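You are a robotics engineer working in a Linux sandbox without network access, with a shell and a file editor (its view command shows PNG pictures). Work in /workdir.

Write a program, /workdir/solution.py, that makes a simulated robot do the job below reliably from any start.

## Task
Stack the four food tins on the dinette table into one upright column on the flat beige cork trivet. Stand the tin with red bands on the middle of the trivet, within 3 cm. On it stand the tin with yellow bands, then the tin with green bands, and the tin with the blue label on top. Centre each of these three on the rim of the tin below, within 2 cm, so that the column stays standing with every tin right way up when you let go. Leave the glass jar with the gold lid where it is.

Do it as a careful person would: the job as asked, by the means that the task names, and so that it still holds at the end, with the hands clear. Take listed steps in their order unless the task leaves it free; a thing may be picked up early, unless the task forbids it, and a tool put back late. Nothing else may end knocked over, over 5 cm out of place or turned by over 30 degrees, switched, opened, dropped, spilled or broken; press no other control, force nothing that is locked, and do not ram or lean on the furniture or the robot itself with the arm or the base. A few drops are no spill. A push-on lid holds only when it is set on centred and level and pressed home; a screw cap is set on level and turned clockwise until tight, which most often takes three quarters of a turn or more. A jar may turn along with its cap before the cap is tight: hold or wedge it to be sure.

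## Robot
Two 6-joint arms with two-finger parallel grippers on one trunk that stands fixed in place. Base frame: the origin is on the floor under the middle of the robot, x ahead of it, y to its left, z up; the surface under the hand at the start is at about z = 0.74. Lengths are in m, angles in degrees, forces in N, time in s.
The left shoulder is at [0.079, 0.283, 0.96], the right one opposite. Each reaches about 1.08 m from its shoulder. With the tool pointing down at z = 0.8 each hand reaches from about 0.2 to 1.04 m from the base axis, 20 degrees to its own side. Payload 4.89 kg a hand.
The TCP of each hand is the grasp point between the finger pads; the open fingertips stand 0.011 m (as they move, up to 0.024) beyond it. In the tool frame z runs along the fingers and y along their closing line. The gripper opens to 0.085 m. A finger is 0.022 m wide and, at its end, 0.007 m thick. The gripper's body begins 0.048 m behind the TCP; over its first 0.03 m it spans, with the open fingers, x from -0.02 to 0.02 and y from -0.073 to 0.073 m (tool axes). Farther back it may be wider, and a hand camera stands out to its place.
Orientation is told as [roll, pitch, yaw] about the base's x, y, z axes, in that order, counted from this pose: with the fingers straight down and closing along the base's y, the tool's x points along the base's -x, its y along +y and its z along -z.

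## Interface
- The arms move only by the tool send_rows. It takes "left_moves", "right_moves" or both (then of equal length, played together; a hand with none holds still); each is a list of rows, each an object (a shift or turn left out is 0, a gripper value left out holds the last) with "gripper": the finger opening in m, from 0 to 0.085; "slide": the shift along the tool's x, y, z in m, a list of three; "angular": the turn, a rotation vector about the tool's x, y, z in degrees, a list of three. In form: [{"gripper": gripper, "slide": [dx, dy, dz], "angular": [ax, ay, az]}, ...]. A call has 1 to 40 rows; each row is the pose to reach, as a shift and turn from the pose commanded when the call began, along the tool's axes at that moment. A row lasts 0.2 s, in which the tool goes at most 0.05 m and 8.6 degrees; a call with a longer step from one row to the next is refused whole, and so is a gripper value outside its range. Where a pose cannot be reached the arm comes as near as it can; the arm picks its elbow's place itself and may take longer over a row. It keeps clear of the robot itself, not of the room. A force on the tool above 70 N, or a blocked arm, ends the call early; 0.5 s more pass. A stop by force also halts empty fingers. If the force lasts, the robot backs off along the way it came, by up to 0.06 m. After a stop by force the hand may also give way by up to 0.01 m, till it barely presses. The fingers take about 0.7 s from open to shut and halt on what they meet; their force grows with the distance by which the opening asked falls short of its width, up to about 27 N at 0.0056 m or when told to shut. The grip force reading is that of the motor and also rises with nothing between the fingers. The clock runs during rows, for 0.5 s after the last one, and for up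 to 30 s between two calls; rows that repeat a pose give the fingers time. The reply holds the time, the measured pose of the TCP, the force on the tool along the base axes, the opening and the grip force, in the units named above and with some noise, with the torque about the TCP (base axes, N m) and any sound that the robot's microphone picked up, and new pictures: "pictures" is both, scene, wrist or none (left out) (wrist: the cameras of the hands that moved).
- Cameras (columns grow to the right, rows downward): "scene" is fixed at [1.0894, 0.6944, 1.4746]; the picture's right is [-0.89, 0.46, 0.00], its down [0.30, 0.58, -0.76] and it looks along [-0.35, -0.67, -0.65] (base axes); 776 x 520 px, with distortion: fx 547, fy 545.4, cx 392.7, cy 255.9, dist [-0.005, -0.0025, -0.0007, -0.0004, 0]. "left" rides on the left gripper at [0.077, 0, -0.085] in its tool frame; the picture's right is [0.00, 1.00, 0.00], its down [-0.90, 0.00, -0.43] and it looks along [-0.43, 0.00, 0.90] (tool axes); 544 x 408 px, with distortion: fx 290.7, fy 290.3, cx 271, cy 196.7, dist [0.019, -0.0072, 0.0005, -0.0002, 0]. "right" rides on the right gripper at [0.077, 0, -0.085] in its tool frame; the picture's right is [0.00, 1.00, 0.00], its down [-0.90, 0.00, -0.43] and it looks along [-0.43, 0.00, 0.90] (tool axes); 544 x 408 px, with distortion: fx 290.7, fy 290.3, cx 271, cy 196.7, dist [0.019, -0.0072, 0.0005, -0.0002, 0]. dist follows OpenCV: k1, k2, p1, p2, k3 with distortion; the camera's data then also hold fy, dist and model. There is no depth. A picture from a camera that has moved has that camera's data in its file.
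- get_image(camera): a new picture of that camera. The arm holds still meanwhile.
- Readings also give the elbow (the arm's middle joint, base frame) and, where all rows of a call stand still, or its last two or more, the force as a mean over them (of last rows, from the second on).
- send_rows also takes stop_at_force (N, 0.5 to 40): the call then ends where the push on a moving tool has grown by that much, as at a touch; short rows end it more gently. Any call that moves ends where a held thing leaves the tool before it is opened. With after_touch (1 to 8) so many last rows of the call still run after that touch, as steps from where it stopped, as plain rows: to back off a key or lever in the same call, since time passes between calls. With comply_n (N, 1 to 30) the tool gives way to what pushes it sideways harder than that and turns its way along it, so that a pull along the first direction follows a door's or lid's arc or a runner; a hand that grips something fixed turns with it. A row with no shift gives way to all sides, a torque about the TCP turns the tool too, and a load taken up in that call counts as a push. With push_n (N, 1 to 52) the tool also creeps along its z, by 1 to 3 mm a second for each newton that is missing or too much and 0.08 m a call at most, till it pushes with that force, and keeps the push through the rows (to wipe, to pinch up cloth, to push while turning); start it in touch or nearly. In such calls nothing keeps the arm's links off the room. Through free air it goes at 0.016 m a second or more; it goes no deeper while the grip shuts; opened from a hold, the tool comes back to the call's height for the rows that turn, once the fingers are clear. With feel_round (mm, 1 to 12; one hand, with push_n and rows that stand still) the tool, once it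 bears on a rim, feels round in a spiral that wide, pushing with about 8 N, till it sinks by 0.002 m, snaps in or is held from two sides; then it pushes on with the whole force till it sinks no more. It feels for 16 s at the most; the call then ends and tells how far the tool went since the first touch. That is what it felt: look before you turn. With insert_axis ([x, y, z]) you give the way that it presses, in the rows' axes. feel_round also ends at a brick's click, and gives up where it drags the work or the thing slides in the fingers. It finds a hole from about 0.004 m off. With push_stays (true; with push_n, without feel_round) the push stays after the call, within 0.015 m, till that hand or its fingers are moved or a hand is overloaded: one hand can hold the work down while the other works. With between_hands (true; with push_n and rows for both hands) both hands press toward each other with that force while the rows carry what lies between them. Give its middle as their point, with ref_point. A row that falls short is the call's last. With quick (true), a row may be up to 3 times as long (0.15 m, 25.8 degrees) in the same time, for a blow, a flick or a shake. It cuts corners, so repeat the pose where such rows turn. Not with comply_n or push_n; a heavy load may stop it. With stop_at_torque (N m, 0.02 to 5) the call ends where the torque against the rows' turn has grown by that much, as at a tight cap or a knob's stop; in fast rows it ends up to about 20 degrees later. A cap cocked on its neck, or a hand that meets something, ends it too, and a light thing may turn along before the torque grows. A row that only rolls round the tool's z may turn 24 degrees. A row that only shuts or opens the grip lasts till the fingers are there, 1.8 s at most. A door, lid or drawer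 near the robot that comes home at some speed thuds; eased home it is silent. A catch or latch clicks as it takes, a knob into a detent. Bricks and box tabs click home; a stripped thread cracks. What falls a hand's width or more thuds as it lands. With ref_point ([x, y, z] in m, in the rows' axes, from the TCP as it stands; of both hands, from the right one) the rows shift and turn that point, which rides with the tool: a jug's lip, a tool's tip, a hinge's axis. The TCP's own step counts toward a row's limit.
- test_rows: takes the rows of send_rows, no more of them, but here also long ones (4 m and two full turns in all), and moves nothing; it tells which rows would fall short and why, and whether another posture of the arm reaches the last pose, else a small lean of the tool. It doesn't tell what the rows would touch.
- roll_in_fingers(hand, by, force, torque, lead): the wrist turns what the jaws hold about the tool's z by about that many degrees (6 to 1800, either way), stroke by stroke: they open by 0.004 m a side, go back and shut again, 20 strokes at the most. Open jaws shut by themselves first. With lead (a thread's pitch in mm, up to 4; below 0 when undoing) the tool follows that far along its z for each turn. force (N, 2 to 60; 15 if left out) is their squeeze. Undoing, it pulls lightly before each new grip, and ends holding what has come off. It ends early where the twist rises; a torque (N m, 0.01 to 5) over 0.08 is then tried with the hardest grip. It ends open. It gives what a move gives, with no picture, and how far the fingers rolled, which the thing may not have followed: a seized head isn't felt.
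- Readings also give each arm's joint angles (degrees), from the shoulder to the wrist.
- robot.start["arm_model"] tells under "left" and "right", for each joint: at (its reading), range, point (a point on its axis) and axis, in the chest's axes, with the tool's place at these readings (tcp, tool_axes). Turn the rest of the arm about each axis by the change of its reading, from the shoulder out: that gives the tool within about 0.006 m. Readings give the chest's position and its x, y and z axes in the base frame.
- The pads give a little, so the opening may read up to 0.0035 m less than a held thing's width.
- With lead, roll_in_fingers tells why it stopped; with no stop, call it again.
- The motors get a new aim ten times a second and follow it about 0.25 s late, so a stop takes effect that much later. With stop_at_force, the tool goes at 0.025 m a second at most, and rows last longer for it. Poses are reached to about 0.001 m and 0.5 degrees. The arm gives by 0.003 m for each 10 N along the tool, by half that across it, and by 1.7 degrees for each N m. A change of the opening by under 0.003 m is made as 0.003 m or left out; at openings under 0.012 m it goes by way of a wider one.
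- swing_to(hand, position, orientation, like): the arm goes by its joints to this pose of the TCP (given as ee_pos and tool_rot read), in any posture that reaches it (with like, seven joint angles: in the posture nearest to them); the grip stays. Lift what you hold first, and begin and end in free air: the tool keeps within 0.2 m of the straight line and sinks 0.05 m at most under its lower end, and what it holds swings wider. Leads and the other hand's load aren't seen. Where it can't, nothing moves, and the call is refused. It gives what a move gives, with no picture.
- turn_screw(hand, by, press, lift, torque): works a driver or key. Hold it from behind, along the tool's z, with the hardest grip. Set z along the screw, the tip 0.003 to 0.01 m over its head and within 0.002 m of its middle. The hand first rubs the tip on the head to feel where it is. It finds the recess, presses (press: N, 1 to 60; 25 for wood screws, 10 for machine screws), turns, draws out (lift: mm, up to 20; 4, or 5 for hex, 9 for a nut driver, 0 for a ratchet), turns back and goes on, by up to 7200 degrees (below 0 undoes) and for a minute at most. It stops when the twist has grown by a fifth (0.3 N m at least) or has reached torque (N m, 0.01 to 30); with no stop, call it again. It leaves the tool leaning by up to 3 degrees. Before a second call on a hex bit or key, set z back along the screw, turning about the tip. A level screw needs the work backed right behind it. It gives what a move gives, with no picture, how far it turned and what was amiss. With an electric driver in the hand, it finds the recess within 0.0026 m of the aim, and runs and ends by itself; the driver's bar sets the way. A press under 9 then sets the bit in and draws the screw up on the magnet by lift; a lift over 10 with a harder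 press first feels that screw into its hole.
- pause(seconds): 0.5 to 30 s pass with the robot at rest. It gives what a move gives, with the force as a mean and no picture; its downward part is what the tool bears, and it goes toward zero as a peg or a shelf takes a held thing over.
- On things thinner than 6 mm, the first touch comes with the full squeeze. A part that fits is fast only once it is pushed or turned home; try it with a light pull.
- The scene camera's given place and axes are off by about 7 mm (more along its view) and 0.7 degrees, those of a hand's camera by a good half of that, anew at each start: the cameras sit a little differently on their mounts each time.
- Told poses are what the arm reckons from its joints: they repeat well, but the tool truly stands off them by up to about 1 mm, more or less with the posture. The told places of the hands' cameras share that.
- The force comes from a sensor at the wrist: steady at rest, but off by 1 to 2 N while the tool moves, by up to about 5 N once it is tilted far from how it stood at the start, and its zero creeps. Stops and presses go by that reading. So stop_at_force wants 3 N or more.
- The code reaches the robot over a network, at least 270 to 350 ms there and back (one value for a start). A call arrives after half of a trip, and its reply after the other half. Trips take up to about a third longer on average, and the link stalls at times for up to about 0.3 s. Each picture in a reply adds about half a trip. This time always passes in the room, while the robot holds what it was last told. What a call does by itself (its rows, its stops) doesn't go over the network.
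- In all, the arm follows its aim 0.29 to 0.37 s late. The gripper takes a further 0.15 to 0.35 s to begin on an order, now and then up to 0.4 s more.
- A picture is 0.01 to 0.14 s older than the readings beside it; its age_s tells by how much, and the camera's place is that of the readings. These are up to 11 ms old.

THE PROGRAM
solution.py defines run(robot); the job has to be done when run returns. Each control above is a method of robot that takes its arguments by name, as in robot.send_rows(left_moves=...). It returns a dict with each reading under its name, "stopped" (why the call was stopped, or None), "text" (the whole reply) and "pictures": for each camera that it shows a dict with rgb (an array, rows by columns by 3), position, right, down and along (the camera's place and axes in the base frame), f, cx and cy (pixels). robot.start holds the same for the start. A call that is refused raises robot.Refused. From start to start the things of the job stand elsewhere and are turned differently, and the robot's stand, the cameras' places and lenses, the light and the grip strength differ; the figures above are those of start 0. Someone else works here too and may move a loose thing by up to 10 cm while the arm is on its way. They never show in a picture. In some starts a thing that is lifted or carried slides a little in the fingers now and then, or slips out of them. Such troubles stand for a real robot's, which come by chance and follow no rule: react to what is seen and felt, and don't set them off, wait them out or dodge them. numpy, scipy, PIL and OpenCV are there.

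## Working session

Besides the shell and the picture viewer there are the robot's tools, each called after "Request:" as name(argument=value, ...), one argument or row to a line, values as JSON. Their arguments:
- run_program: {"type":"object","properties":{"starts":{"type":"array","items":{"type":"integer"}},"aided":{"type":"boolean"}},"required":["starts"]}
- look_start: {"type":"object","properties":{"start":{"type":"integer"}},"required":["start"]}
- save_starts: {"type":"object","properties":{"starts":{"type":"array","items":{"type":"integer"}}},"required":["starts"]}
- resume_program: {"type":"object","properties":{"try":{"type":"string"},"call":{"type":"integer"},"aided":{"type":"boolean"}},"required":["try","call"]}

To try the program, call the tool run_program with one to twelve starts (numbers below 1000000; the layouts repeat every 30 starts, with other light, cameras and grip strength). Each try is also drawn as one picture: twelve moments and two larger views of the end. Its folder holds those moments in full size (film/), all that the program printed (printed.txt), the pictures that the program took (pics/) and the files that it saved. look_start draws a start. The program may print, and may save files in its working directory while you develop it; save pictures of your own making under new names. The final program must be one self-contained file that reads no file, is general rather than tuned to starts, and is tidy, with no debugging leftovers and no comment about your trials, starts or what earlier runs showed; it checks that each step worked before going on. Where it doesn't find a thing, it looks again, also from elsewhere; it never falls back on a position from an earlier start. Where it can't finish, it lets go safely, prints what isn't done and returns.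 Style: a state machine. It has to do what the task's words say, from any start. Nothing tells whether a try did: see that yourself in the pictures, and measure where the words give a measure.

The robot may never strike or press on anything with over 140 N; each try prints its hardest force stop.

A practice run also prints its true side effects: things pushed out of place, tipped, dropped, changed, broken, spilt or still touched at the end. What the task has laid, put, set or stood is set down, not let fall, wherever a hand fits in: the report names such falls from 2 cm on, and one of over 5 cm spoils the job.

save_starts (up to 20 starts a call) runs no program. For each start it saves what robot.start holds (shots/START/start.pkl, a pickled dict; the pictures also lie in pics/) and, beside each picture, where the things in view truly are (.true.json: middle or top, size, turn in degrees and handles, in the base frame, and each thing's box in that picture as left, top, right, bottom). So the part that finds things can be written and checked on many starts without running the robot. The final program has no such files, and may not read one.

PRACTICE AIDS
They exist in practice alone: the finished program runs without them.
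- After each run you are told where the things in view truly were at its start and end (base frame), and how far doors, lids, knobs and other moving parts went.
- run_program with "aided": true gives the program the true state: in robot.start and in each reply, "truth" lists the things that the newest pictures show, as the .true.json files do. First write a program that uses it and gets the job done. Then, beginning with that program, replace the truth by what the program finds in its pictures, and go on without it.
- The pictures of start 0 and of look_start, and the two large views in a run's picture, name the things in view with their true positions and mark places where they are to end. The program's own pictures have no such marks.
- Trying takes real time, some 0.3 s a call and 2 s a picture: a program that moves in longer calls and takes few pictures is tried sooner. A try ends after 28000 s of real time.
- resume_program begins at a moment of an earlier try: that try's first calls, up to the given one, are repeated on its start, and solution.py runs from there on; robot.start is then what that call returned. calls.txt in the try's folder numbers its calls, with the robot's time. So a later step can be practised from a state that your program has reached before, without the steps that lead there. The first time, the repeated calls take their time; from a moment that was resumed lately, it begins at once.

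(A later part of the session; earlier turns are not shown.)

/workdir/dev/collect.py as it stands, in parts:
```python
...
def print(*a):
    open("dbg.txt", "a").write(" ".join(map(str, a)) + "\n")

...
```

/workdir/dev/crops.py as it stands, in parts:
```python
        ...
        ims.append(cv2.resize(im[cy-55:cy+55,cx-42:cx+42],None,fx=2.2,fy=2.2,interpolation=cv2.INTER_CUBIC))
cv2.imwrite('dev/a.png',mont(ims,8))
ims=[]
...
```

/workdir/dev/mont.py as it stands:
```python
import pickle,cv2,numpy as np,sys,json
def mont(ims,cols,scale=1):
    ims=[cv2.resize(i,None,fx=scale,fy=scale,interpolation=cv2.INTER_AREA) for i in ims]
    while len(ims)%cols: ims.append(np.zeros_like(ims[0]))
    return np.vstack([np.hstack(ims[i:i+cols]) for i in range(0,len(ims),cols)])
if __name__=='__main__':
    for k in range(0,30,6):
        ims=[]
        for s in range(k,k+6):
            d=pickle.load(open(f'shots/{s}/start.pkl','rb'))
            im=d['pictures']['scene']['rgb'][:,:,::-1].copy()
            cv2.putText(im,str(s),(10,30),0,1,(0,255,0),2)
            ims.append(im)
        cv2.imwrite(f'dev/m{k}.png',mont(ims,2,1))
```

```bash
cd /workdir; for s in $(seq 151 162); do echo -n "$s:$(grep -c pause runs/023_start$s/calls.txt) "; done; echo; python3 - <<'E'
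import cv2,numpy as np,glob
ims=[]
for s in range(151,163):
    f=sorted(glob.glob(f'runs/023_start{s}/film/*.png'))[-1]; im=cv2.imread(f); im=cv2.resize(im,(400,int(400*im.shape[0]/im.shape[1])),interpolation=cv2.INTER_AREA)
    cv2.putText(im,str(s),(5,20),0,.7,(0,255,0),2); ims.append(im)
cv2.imwrite('dev/a.png',np.vstack([np.hstack(ims[i:i+4]) for i in (0,4,8)]))
E
for s in 157 158 159; do echo $s; grep -B3 -A2 pause runs/023_start$s/calls.txt | tr '\n' ';'; echo; done; cmp solution.py runs/023_start162/solution.py && echo same
```

```text
151:0 152:0 153:0 154:0 155:0 156:0 157:2 158:1 159:1 160:0 161:0 162:0 
157
29 86.8 s send_rows;30 88.9 s send_rows;31 93.5 s send_rows;32 95.3 s pause;33 97.8 s send_rows;34 100.4 s send_rows;--;69 188.8 s send_rows;70 191.0 s send_rows;71 193.8 s send_rows;72 195.6 s pause;73 198.2 s send_rows;74 200.3 s send_rows;
158
10 41.3 s send_rows;11 43.7 s send_rows;12 46.7 s send_rows;13 48.8 s pause;14 50.1 s send_rows;15 51.6 s send_rows;
159
11 42.4 s send_rows;12 44.7 s send_rows;13 48.0 s send_rows;14 50.0 s pause;15 52.6 s send_rows;16 54.8 s send_rows;
same
```

View /workdir/dev/a.png

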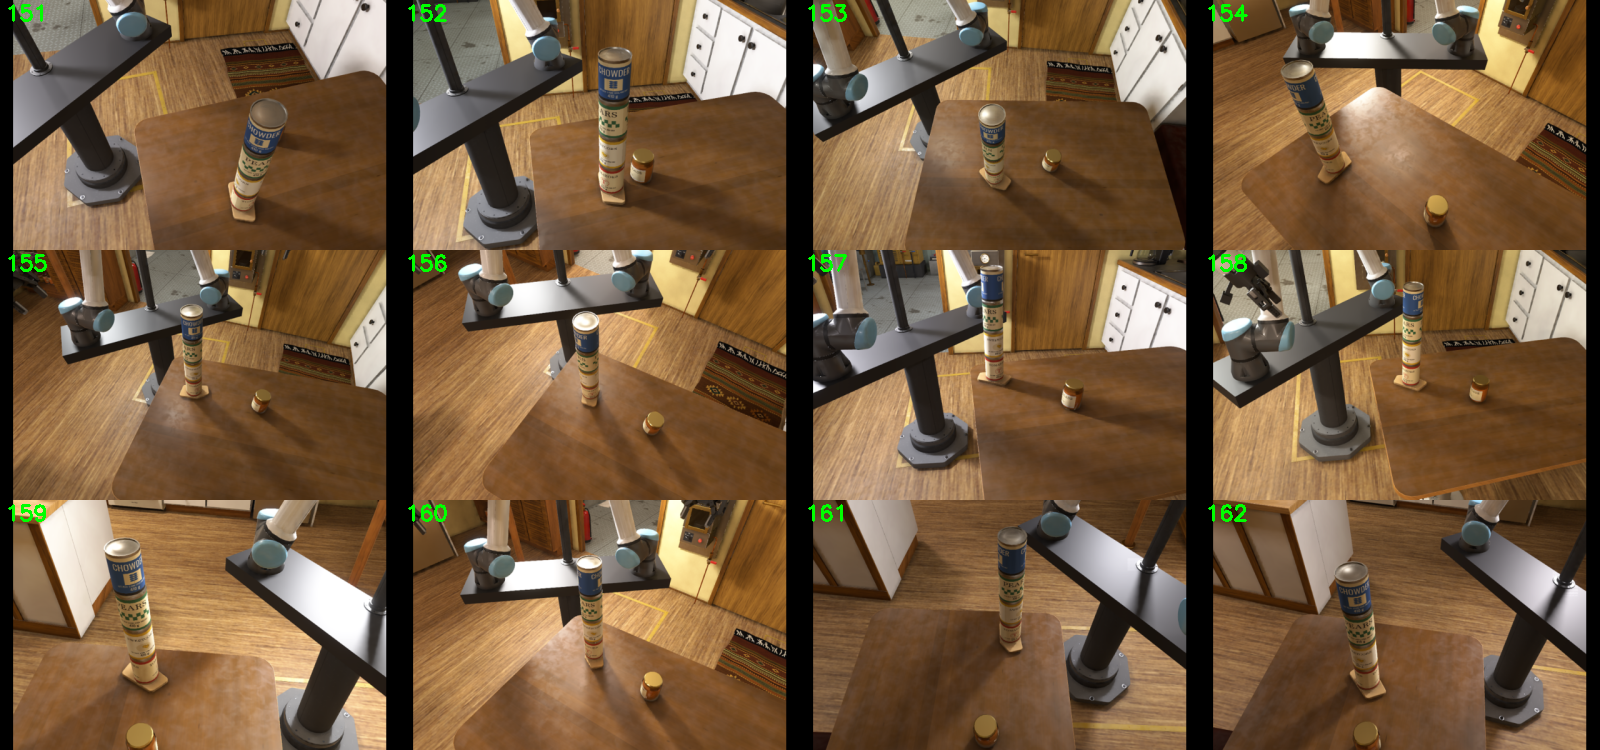

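```bash
cd /workdir; cat dev/show.py; for s in 157 158 159; do ls runs/023_start$s/pics | grep png | tr '\n' ' ' | sed 's/.png//g'; echo; done
```

```text
import sys,cv2,numpy as np
from mont import mont
run=sys.argv[1]; cols=int(sys.argv[2]); sc=float(sys.argv[3])
ims=[]
for n in sys.argv[4:]:
    im=cv2.imread(f'/workdir/runs/{run}/pics/{n}.png')
    if im is None: continue
    if im.shape[1]!=544: im=cv2.resize(im,(608,408),interpolation=cv2.INTER_AREA)[:,32:576].copy()
    cv2.putText(im,n,(5,20),0,0.6,(0,255,0),2); ims.append(im)
cv2.imwrite('/workdir/dev/a.png',mont(ims,cols,sc))
000_left 000_right 000_scene 004_scene 005_left 006_right 009_scene 010_left 011_right 013_scene 014_left 015_right 016_left 019_left 020_left 020_scene 021_right 022_left 025_left 025_scene 026_right 031_scene 032_left 033_right 034_right 037_right 038_right 038_scene 043_scene 044_left 045_right 048_scene 049_left 050_right 051_right 054_right 055_right 055_scene 056_left 057_right 060_right 060_scene 061_left 063_scene 064_left 065_right 066_right 069_right 070_right 070_scene 071_left 072_right 074_right 074_scene 075_left 077_scene 078_left 079_right 080_right 082_right 084_right 084_scene 088_scene 089_left 090_right 093_scene 094_left 095_right 096_right 098_right 099_right 099_scene 100_left 101_right 103_right 103_scene 104_left 106_scene 107_left 108_right 
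000_left 000_right 000_scene 004_scene 005_left 006_right 009_scene 010_left 011_right 012_left 015_left 022_scene 023_left 024_right 027_scene 028_left 029_right 030_left 033_left 034_left 034_scene 035_right 036_left 039_left 039_scene 040_right 044_scene 045_left 046_right 047_right 050_right 051_right 051_scene 052_left 053_right 056_right 056_scene 057_left 061_scene 062_left 063_right 064_left 067_left 068_left 068_scene 069_right 070_left 072_left 072_scene 073_right 077_scene 078_left 079_right 080_right 082_right 084_right 084_scene 085_left 086_right 088_right 088_scene 089_left 091_scene 092_left 093_right 
000_left 000_right 000_scene 004_scene 005_left 006_right 009_scene 010_left 011_right 012_left 015_left 017_left 017_scene 022_scene 023_left 024_right 027_scene 028_left 029_right 030_left 033_left 035_left 035_scene 036_right 037_left 040_left 040_scene 041_right 045_scene 046_left 047_right 048_right 051_right 052_right 052_scene 053_left 054_right 057_right 057_scene 058_left 060_scene 061_left 062_right 063_right 066_right 067_right 067_scene 068_left 069_right 072_right 072_scene 073_left 075_scene 076_left 077_right 078_right 081_right 082_right 082_scene 083_left 084_right 086_right 086_scene 087_left 089_scene 090_left 091_right 
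```

Request:
run_program(
  starts=[163,164,165,166,167,168,169,170,171,172,173,174],
)

```text
start 163: the program ran to its end; ended at 185 s after 63 calls; force stops 0; side effects: none; picture: runs/024_start163/film.png
truly, at the start (base frame, m): tomatoes tin middle [0.61, 0.033, 0.795], turned -27.0 degrees; cork trivet middle [0.723, -0.108, 0.746], turned -82.0 degrees; sweetcorn tin middle [0.882, -0.165, 0.795], turned 38.0 degrees; pears tin middle [0.639, 0.247, 0.795], turned -109.0 degrees; chowder tin middle [0.984, 0.069, 0.795], turned 127.0 degrees; marmalade jar middle [0.836, 0.136, 0.79], turned -45.0 degrees
truly, at the end (base frame, m): tomatoes tin middle [0.723, -0.106, 0.807], turned -31.0 degrees; cork trivet middle [0.723, -0.108, 0.746], turned -82.0 degrees; sweetcorn tin middle [0.723, -0.107, 0.917], turned 51.0 degrees; pears tin middle [0.722, -0.107, 1.027], turned -133.0 degrees; chowder tin middle [0.723, -0.108, 1.137], turned 73.0 degrees
Done: the four tins stand in one column on the trivet. Off centre: red 2 mm, yellow 1 mm, green 1 mm, blue 1 mm.

start 164: the program ran to its end; ended at 574 s after 211 calls; force stops 0; side effects: none; picture: runs/024_start164/film.png
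truly, at the start (base frame, m): tomatoes tin middle [0.62, 0.189, 0.795], turned 86.0 degrees; cork trivet middle [0.691, -0.038, 0.746], turned -13.0 degrees; sweetcorn tin middle [0.77, -0.151, 0.795], turned -40.0 degrees; pears tin middle [0.753, 0.223, 0.795], turned -64.0 degrees; chowder tin middle [1.057, -0.054, 0.795], turned 12.0 degrees; marmalade jar middle [0.873, 0.188, 0.79], turned -45.0 degrees
truly, at the end (base frame, m): tomatoes tin middle [0.694, -0.031, 0.807], turned 71.0 degrees; cork trivet middle [0.691, -0.037, 0.746], turned -13.0 degrees; sweetcorn tin middle [0.694, -0.032, 0.917], turned -56.0 degrees; pears tin middle [0.695, -0.03, 1.027], turned -90.0 degrees; chowder tin middle [0.695, -0.029, 1.137], turned -28.0 degrees
Done: the four tins stand in one column on the trivet. Off centre: red 14 mm, yellow 1 mm, green 1 mm, blue 1 mm.

start 165: the program ran to its end; ended at 176 s after 62 calls; force stops 0; side effects: none; picture: runs/024_start165/film.png
truly, at the start (base frame, m): tomatoes tin middle [0.457, 0.062, 0.795], turned 95.0 degrees; cork trivet middle [0.67, -0.142, 0.746], turned 115.0 degrees; sweetcorn tin middle [0.793, -0.223, 0.795], turned -112.0 degrees; pears tin middle [0.669, 0.079, 0.795], turned -31.0 degrees; chowder tin middle [0.767, -0.037, 0.795], turned -58.0 degrees
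truly, at the end (base frame, m): tomatoes tin middle [0.667, -0.145, 0.807], turned 69.0 degrees; cork trivet middle [0.67, -0.142, 0.746], turned 115.0 degrees; sweetcorn tin middle [0.666, -0.146, 0.917], turned -103.0 degrees; pears tin middle [0.666, -0.147, 1.027], turned 26.0 degrees; chowder tin middle [0.666, -0.146, 1.137], turned -41.0 degrees
Done: the four tins stand in one column on the trivet. Off centre: red 2 mm, yellow 1 mm, green 2 mm, blue 1 mm.

start 166: the program ran to its end; ended at 378 s after 136 calls; force stops 0; side effects: none; picture: runs/024_start166/film.png
truly, at the start (base frame, m): tomatoes tin middle [0.711, -0.111, 0.795], turned -44.0 degrees; cork trivet middle [0.953, 0.053, 0.746], turned 111.0 degrees; sweetcorn tin middle [0.969, -0.246, 0.795], turned -76.0 degrees; pears tin middle [0.799, 0.156, 0.795], turned -70.0 degrees; chowder tin middle [1.077, -0.127, 0.795], turned -159.0 degrees
truly, at the end (base frame, m): tomatoes tin middle [0.951, 0.05, 0.807], turned 56.0 degrees; cork trivet middle [0.953, 0.053, 0.746], turned 111.0 degrees; sweetcorn tin middle [0.951, 0.051, 0.917], turned -59.0 degrees; pears tin middle [0.951, 0.049, 1.027], turned -68.0 degrees; chowder tin middle [0.952, 0.049, 1.137], turned -143.0 degrees
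Done: the four tins stand in one column on the trivet. Off centre: red 1 mm, yellow 0 mm, green 0 mm, blue 0 mm.

start 167: the program ran to its end; ended at 306 s after 113 calls; force stops 0; side effects: none; picture: runs/024_start167/film.png
truly, at the start (base frame, m): tomatoes tin middle [0.614, -0.088, 0.795], turned -94.0 degrees; cork trivet middle [0.718, -0.018, 0.746], turned -45.0 degrees; sweetcorn tin middle [0.774, -0.15, 0.795], turned -144.0 degrees; pears tin middle [0.795, 0.062, 0.795], turned 123.0 degrees; chowder tin middle [0.931, -0.015, 0.795], turned -86.0 degrees; marmalade jar middle [0.844, 0.144, 0.79], turned -45.0 degrees
truly, at the end (base frame, m): tomatoes tin middle [0.721, -0.014, 0.807], turned -78.0 degrees; cork trivet middle [0.723, -0.015, 0.746], turned -47.0 degrees; sweetcorn tin middle [0.722, -0.015, 0.917], turned -160.0 degrees; pears tin middle [0.723, -0.014, 1.027], turned 118.0 degrees; chowder tin middle [0.725, -0.012, 1.137], turned -115.0 degrees
Done: the four tins stand in one column on the trivet. Off centre: red 1 mm, yellow 2 mm, green 1 mm, blue 1 mm.

start 168: the program ran to its end; ended at 194 s after 67 calls; force stops 0; side effects: none; picture: runs/024_start168/film.png
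truly, at the start (base frame, m): tomatoes tin middle [0.525, 0.062, 0.795], turned -110.0 degrees; cork trivet middle [0.764, -0.119, 0.746], turned -14.0 degrees; sweetcorn tin middle [0.949, -0.157, 0.795], turned -151.0 degrees; pears tin middle [0.744, 0.184, 0.795], turned 74.0 degrees; chowder tin middle [0.893, 0.094, 0.795], turned -152.0 degrees
truly, at the end (base frame, m): tomatoes tin middle [0.762, -0.121, 0.807], turned -109.0 degrees; cork trivet middle [0.764, -0.119, 0.746], turned -14.0 degrees; sweetcorn tin middle [0.763, -0.121, 0.917], turned -144.0 degrees; pears tin middle [0.763, -0.122, 1.027], turned 65.0 degrees; chowder tin middle [0.763, -0.123, 1.137], turned 146.0 degrees
Done: the four tins stand in one column on the trivet. Off centre: red 1 mm, yellow 1 mm, green 0 mm, blue 0 mm.

start 169: the program ran to its end; ended at 166 s after 62 calls; force stops 0; side effects: none; picture: runs/024_start169/film.png
truly, at the start (base frame, m): tomatoes tin middle [0.551, 0.03, 0.795], turned -18.0 degrees; cork trivet middle [0.636, -0.081, 0.746], turned 81.0 degrees; sweetcorn tin middle [0.762, -0.175, 0.795], turned 67.0 degrees; pears tin middle [0.775, 0.175, 0.795], turned 137.0 degrees; chowder tin middle [1.045, -0.033, 0.795], turned 85.0 degrees
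truly, at the end (base frame, m): tomatoes tin middle [0.632, -0.083, 0.807], turned -20.0 degrees; cork trivet middle [0.636, -0.081, 0.746], turned 81.0 degrees; sweetcorn tin middle [0.633, -0.084, 0.917], turned 101.0 degrees; pears tin middle [0.632, -0.085, 1.027], turned 114.0 degrees; chowder tin middle [0.632, -0.085, 1.137], turned 95.0 degrees
Done: the four tins stand in one column on the trivet. Off centre: red 1 mm, yellow 1 mm, green 1 mm, blue 0 mm.

start 170: the program ran to its end; ended at 178 s after 63 calls; force stops 0; side effects: none; picture: runs/024_start170/film.png
truly, at the start (base frame, m): tomatoes tin middle [0.506, -0.068, 0.795], turned 150.0 degrees; cork trivet middle [0.699, -0.136, 0.746], turned -131.0 degrees; sweetcorn tin middle [0.797, -0.275, 0.795], turned 51.0 degrees; pears tin middle [0.654, 0.053, 0.795], turned -97.0 degrees; chowder tin middle [0.927, -0.082, 0.795], turned 118.0 degrees
truly, at the end (base frame, m): tomatoes tin middle [0.699, -0.134, 0.807], turned 156.0 degrees; cork trivet middle [0.699, -0.136, 0.746], turned -131.0 degrees; sweetcorn tin middle [0.699, -0.135, 0.917], turned 63.0 degrees; pears tin middle [0.699, -0.135, 1.027], turned -111.0 degrees; chowder tin middle [0.698, -0.137, 1.137], turned 107.0 degrees
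Done: the four tins stand in one column on the trivet. Off centre: red 2 mm, yellow 0 mm, green 0 mm, blue 0 mm.

start 171: the program ran to its end; ended at 182 s after 63 calls; force stops 0; side effects: none; picture: runs/024_start171/film.png
truly, at the start (base frame, m): tomatoes tin middle [0.677, 0.133, 0.795], turned 102.0 degrees; cork trivet middle [0.765, -0.175, 0.746], turned -28.0 degrees; sweetcorn tin middle [0.87, -0.301, 0.795], turned 29.0 degrees; pears tin middle [0.87, 0.081, 0.795], turned -41.0 degrees; chowder tin middle [0.982, -0.005, 0.795], turned 67.0 degrees
truly, at the end (base frame, m): tomatoes tin middle [0.763, -0.18, 0.807], turned 86.0 degrees; cork trivet middle [0.765, -0.175, 0.746], turned -28.0 degrees; sweetcorn tin middle [0.763, -0.181, 0.917], turned 39.0 degrees; pears tin middle [0.764, -0.184, 1.027], turned -104.0 degrees; chowder tin middle [0.763, -0.183, 1.137], turned 15.0 degrees
Done: the four tins stand in one column on the trivet. Off centre: red 10 mm, yellow 1 mm, green 0 mm, blue 1 mm.

start 172: the program ran to its end; ended at 181 s after 64 calls; force stops 0; side effects: none; picture: runs/024_start172/film.png
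truly, at the start (base frame, m): tomatoes tin middle [0.522, -0.03, 0.795], turned -35.0 degrees; cork trivet middle [0.633, -0.141, 0.746], turned -131.0 degrees; sweetcorn tin middle [0.832, -0.338, 0.795], turned 53.0 degrees; pears tin middle [0.682, 0.08, 0.795], turned -83.0 degrees; chowder tin middle [0.95, -0.107, 0.795], turned 31.0 degrees
truly, at the end (base frame, m): tomatoes tin middle [0.634, -0.14, 0.807], turned -34.0 degrees; cork trivet middle [0.633, -0.141, 0.746], turned -131.0 degrees; sweetcorn tin middle [0.634, -0.14, 0.917], turned 73.0 degrees; pears tin middle [0.634, -0.141, 1.027], turned -99.0 degrees; chowder tin middle [0.635, -0.141, 1.137], turned 19.0 degrees
Done: the four tins stand in one column on the trivet. Off centre: red 1 mm, yellow 0 mm, green 2 mm, blue 0 mm.

start 173: the program ran to its end; ended at 211 s after 77 calls; force stops 0; side effects: none; picture: runs/024_start173/film.png
truly, at the start (base frame, m): tomatoes tin middle [0.373, -0.017, 0.795], turned 33.0 degrees; cork trivet middle [0.617, -0.15, 0.746], turned 51.0 degrees; sweetcorn tin middle [0.713, -0.226, 0.795], turned 65.0 degrees; pears tin middle [0.548, 0.033, 0.795], turned -93.0 degrees; chowder tin middle [0.805, -0.095, 0.795], turned 111.0 degrees
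truly, at the end (base frame, m): tomatoes tin middle [0.613, -0.15, 0.807], turned 42.0 degrees; cork trivet middle [0.617, -0.15, 0.746], turned 51.0 degrees; sweetcorn tin middle [0.614, -0.15, 0.917], turned 64.0 degrees; pears tin middle [0.614, -0.151, 1.027], turned -115.0 degrees; chowder tin middle [0.614, -0.151, 1.137], turned 100.0 degrees
Done: the four tins stand in one column on the trivet. Off centre: red 3 mm, yellow 1 mm, green 2 mm, blue 0 mm.

start 174: the program ran to its end; ended at 356 s after 125 calls; force stops 0; side effects: none; picture: runs/024_start174/film.png
truly, at the start (base frame, m): tomatoes tin middle [0.605, 0.144, 0.795], turned 147.0 degrees; cork trivet middle [0.673, -0.04, 0.746], turned 173.0 degrees; sweetcorn tin middle [0.971, -0.118, 0.795], turned -7.0 degrees; pears tin middle [0.843, 0.152, 0.795], turned 82.0 degrees; chowder tin middle [1.061, 0.143, 0.795], turned -50.0 degrees
truly, at the end (base frame, m): tomatoes tin middle [0.674, -0.042, 0.807], turned 141.0 degrees; cork trivet middle [0.674, -0.04, 0.746], turned 173.0 degrees; sweetcorn tin middle [0.674, -0.042, 0.917], turned 7.0 degrees; pears tin middle [0.673, -0.043, 1.027], turned 4.0 degrees; chowder tin middle [0.673, -0.044, 1.137], turned 51.0 degrees
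Done: the four tins stand in one column on the trivet. Off centre: red 1 mm, yellow 1 mm, green 1 mm, blue 0 mm.
```

```bash
cd /workdir; for s in $(seq 163 174); do echo -n "$s:$(grep -c pause runs/024_start$s/calls.txt) "; done; echo; cmp solution.py runs/024_start174/solution.py && echo same; python3 - <<'E'
import cv2,numpy as np,glob,json,os
ims=[]
for s in range(163,175):
    f=sorted(glob.glob(f'runs/024_start{s}/film/*.png'))[-1]; im=cv2.imread(f); im=cv2.resize(im,(400,int(400*im.shape[0]/im.shape[1])),interpolation=cv2.INTER_AREA)
    cv2.putText(im,str(s),(5,20),0,.7,(0,255,0),2); ims.append(im)
cv2.imwrite('dev/a.png',np.vstack([np.hstack(ims[i:i+4]) for i in (0,4,8)]))
for d in sorted(glob.glob('runs/02[34]_start*')):
    p=[l.split()[:2] for l in open(d+'/calls.txt') if 'pause' in l]
    if p: print(d,p)
print(open('runs/024_start164/pics/009_scene.json').read()[:600] if os.path.exists('runs/024_start164/pics/009_scene.json') else os.listdir('runs/024_start164/pics')[:20])
E
```

```text
163:0 164:7 165:0 166:4 167:2 168:0 169:0 170:0 171:0 172:0 173:1 174:3 
same
runs/023_start157 [['32', '95.3'], ['72', '195.6']]
runs/023_start158 [['13', '48.8']]
runs/023_start159 [['14', '50.0']]
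runs/024_start164 [['44', '134.6'], ['75', '218.7'], ['112', '313.3'], ['126', '346.1'], ['140', '386.4'], ['153', '422.8'], ['185', '517.7']]
runs/024_start166 [['14', '49.9'], ['27', '82.4'], ['87', '244.1'], ['101', '282.0']]
runs/024_start167 [['18', '57.2'], ['32', '92.9']]
runs/024_start173 [['27', '85.2']]
runs/024_start174 [['59', '169.8'], ['73', '209.9'], ['88', '247.5']]
{"position": [1.1708, 0.379, 1.6254], "right": [-0.5684, 0.8228, 0.0], "down": [0.6306, 0.4356, -0.6423], "along": [-0.5285, -0.3651, -0.7665], "f": 566.6, "cx": 392.7, "cy": 255.9, "fy": 565.0, "dist": [-0.005, -0.0025, -0.0007, -0.0004, 0], "model": "radial", "age_s": 0.062}
```

View /workdir/dev/a.png

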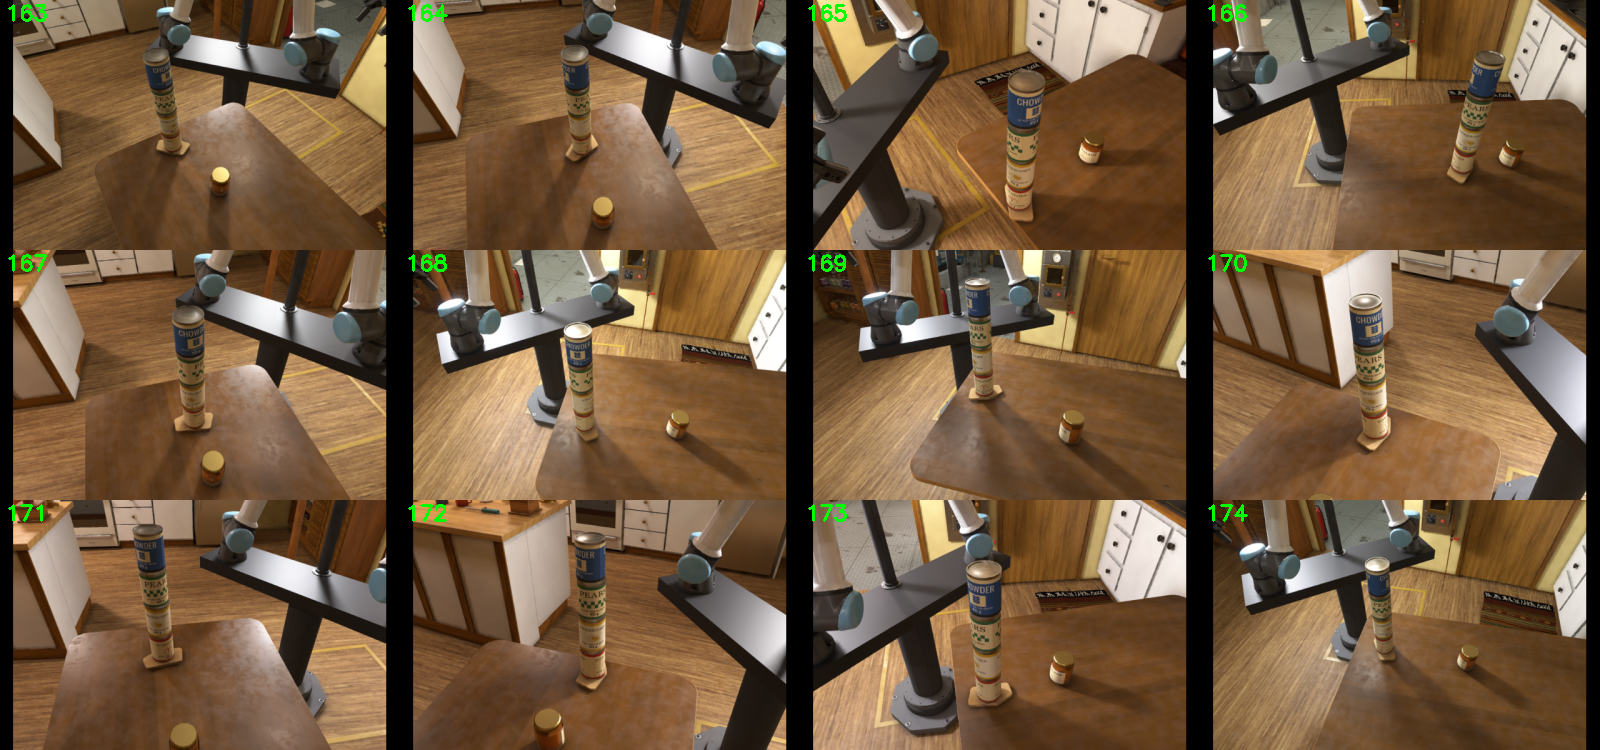

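```bash
cd /workdir; python3 - <<'E'
import cv2,numpy as np,glob,os
tiles=[]
for d in sorted(glob.glob('runs/02[34]_start*')):
    calls=[l.split()[-1] for l in open(d+'/calls.txt') if l[0].isdigit()]
    pics=sorted((int(f[:3]),f[4:-4]) for f in os.listdir(d+'/pics') if f.endswith('png'))
    S=set(pics)
    triples=[n for n,c in pics if c=='scene' and n and (n+1,'left') in S and (n+2,'right') in S and (n,'left') not in S and (n,'right') not in S]
    starts=[i for i in range(len(calls)-2) if calls[i:i+3]==['get_image']*3]
    assert len(triples)==len(starts),(d,len(triples),len(starts))
    for p in [i for i,c in enumerate(calls) if c=='pause']:
        n=triples[next(k for k,i in enumerate(starts) if i>p)]
        before=[(m,c) for m,c in pics if m<n and c!='scene'][-1]
        a=cv2.resize(cv2.imread(f'{d}/pics/{before[0]:03d}_{before[1]}.png'),(230,172),interpolation=cv2.INTER_AREA)
        b=cv2.resize(cv2.imread(f'{d}/pics/{n:03d}_scene.png'),(257,172),interpolation=cv2.INTER_AREA)
        t=np.hstack([a,b]); cv2.putText(t,f'{d[-3:]} c{p}',(3,14),0,.5,(0,255,0),2); tiles.append(t)
print(len(tiles))
cv2.imwrite('dev/b.png',np.vstack([np.hstack(tiles[i:i+3]) for i in range(0,21,3)]))
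E
```

```text
Traceback (most recent call last):
  File "<stdin>", line 9, in <module>
AssertionError: ('runs/024_start166', 16, 18)
```

View /workdir/dev/b.png

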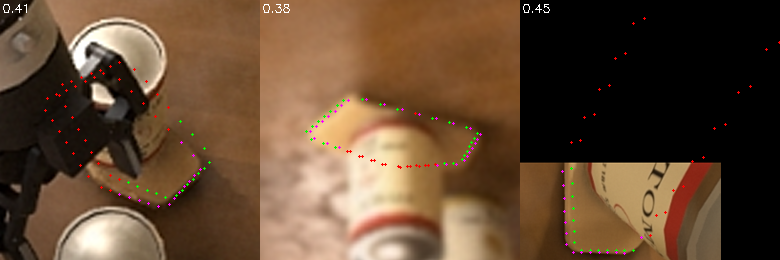

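```bash
cd /workdir; python3 - <<'E'
import cv2,numpy as np,glob,os,itertools
tiles=[]
for d in sorted(glob.glob('runs/02[34]_start*')):
    calls=[l.split()[-1] for l in open(d+'/calls.txt') if l[0].isdigit()]
    if 'pause' not in calls: continue
    pics=sorted((int(f[:3]),f[4:-4]) for f in os.listdir(d+'/pics') if f.endswith('png'))
    S=set(pics)
    triples=[n for n,c in pics if c=='scene' and n and (n+1,'left') in S and (n+2,'right') in S and (n,'left') not in S and (n,'right') not in S]
    starts=[]; i=0
    for k,g in itertools.groupby(calls):
        n=len(list(g))
        if k=='get_image': starts+=[i+n%3+3*j for j in range(n//3)]
        i+=n
    assert len(triples)==len(starts),(d,len(triples),len(starts))
    for p in [i for i,c in enumerate(calls) if c=='pause']:
        n=triples[next(k for k,i in enumerate(starts) if i>p)]
        before=[(m,c) for m,c in pics if m<n and c!='scene'][-1]
        a=cv2.resize(cv2.imread(f'{d}/pics/{before[0]:03d}_{before[1]}.png'),(240,180),interpolation=cv2.INTER_AREA)
        b=cv2.resize(cv2.imread(f'{d}/pics/{n:03d}_scene.png'),(269,180),interpolation=cv2.INTER_AREA)
        t=np.hstack([a,b]); cv2.putText(t,f'{d[-3:]} c{p}',(3,14),0,.5,(0,255,0),2); tiles.append(t)
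print(len(tiles))
cv2.imwrite('dev/recoveries.png',np.vstack([np.hstack(tiles[i:i+3]) for i in range(0,21,3)]))
E
```

```text
21
```

View /workdir/dev/recoveries.png

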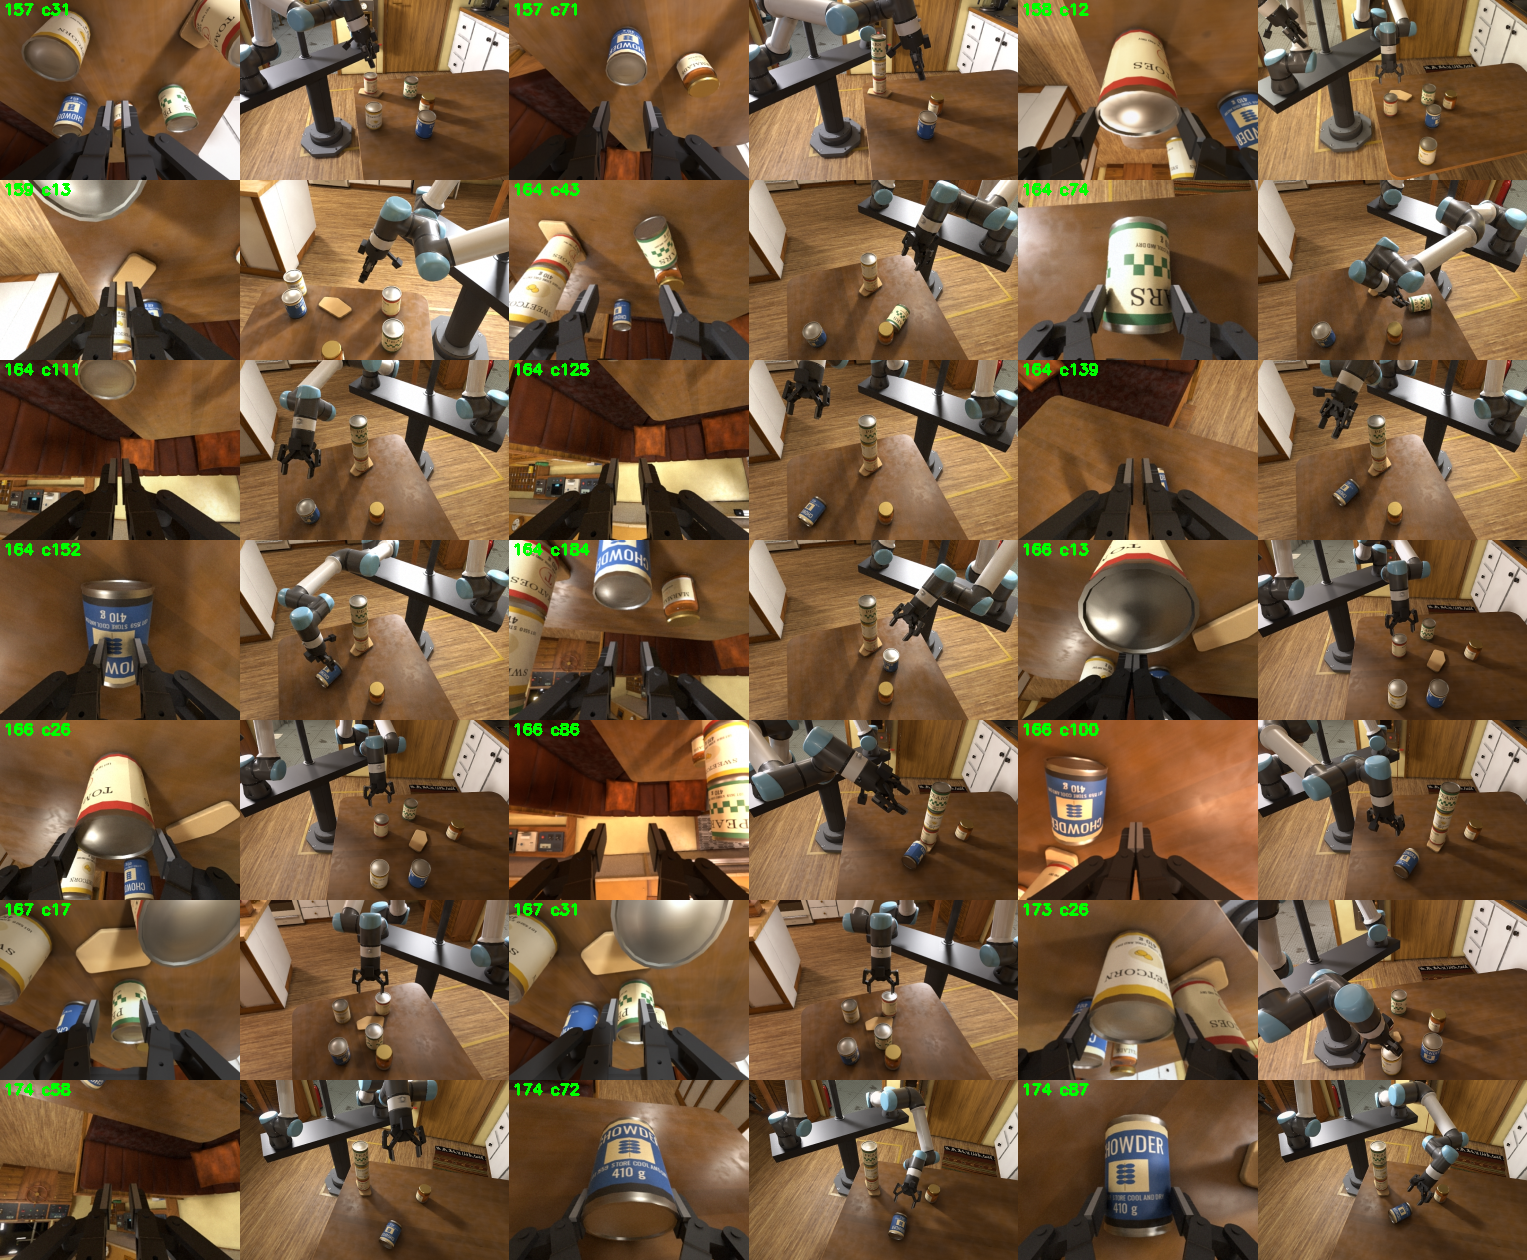

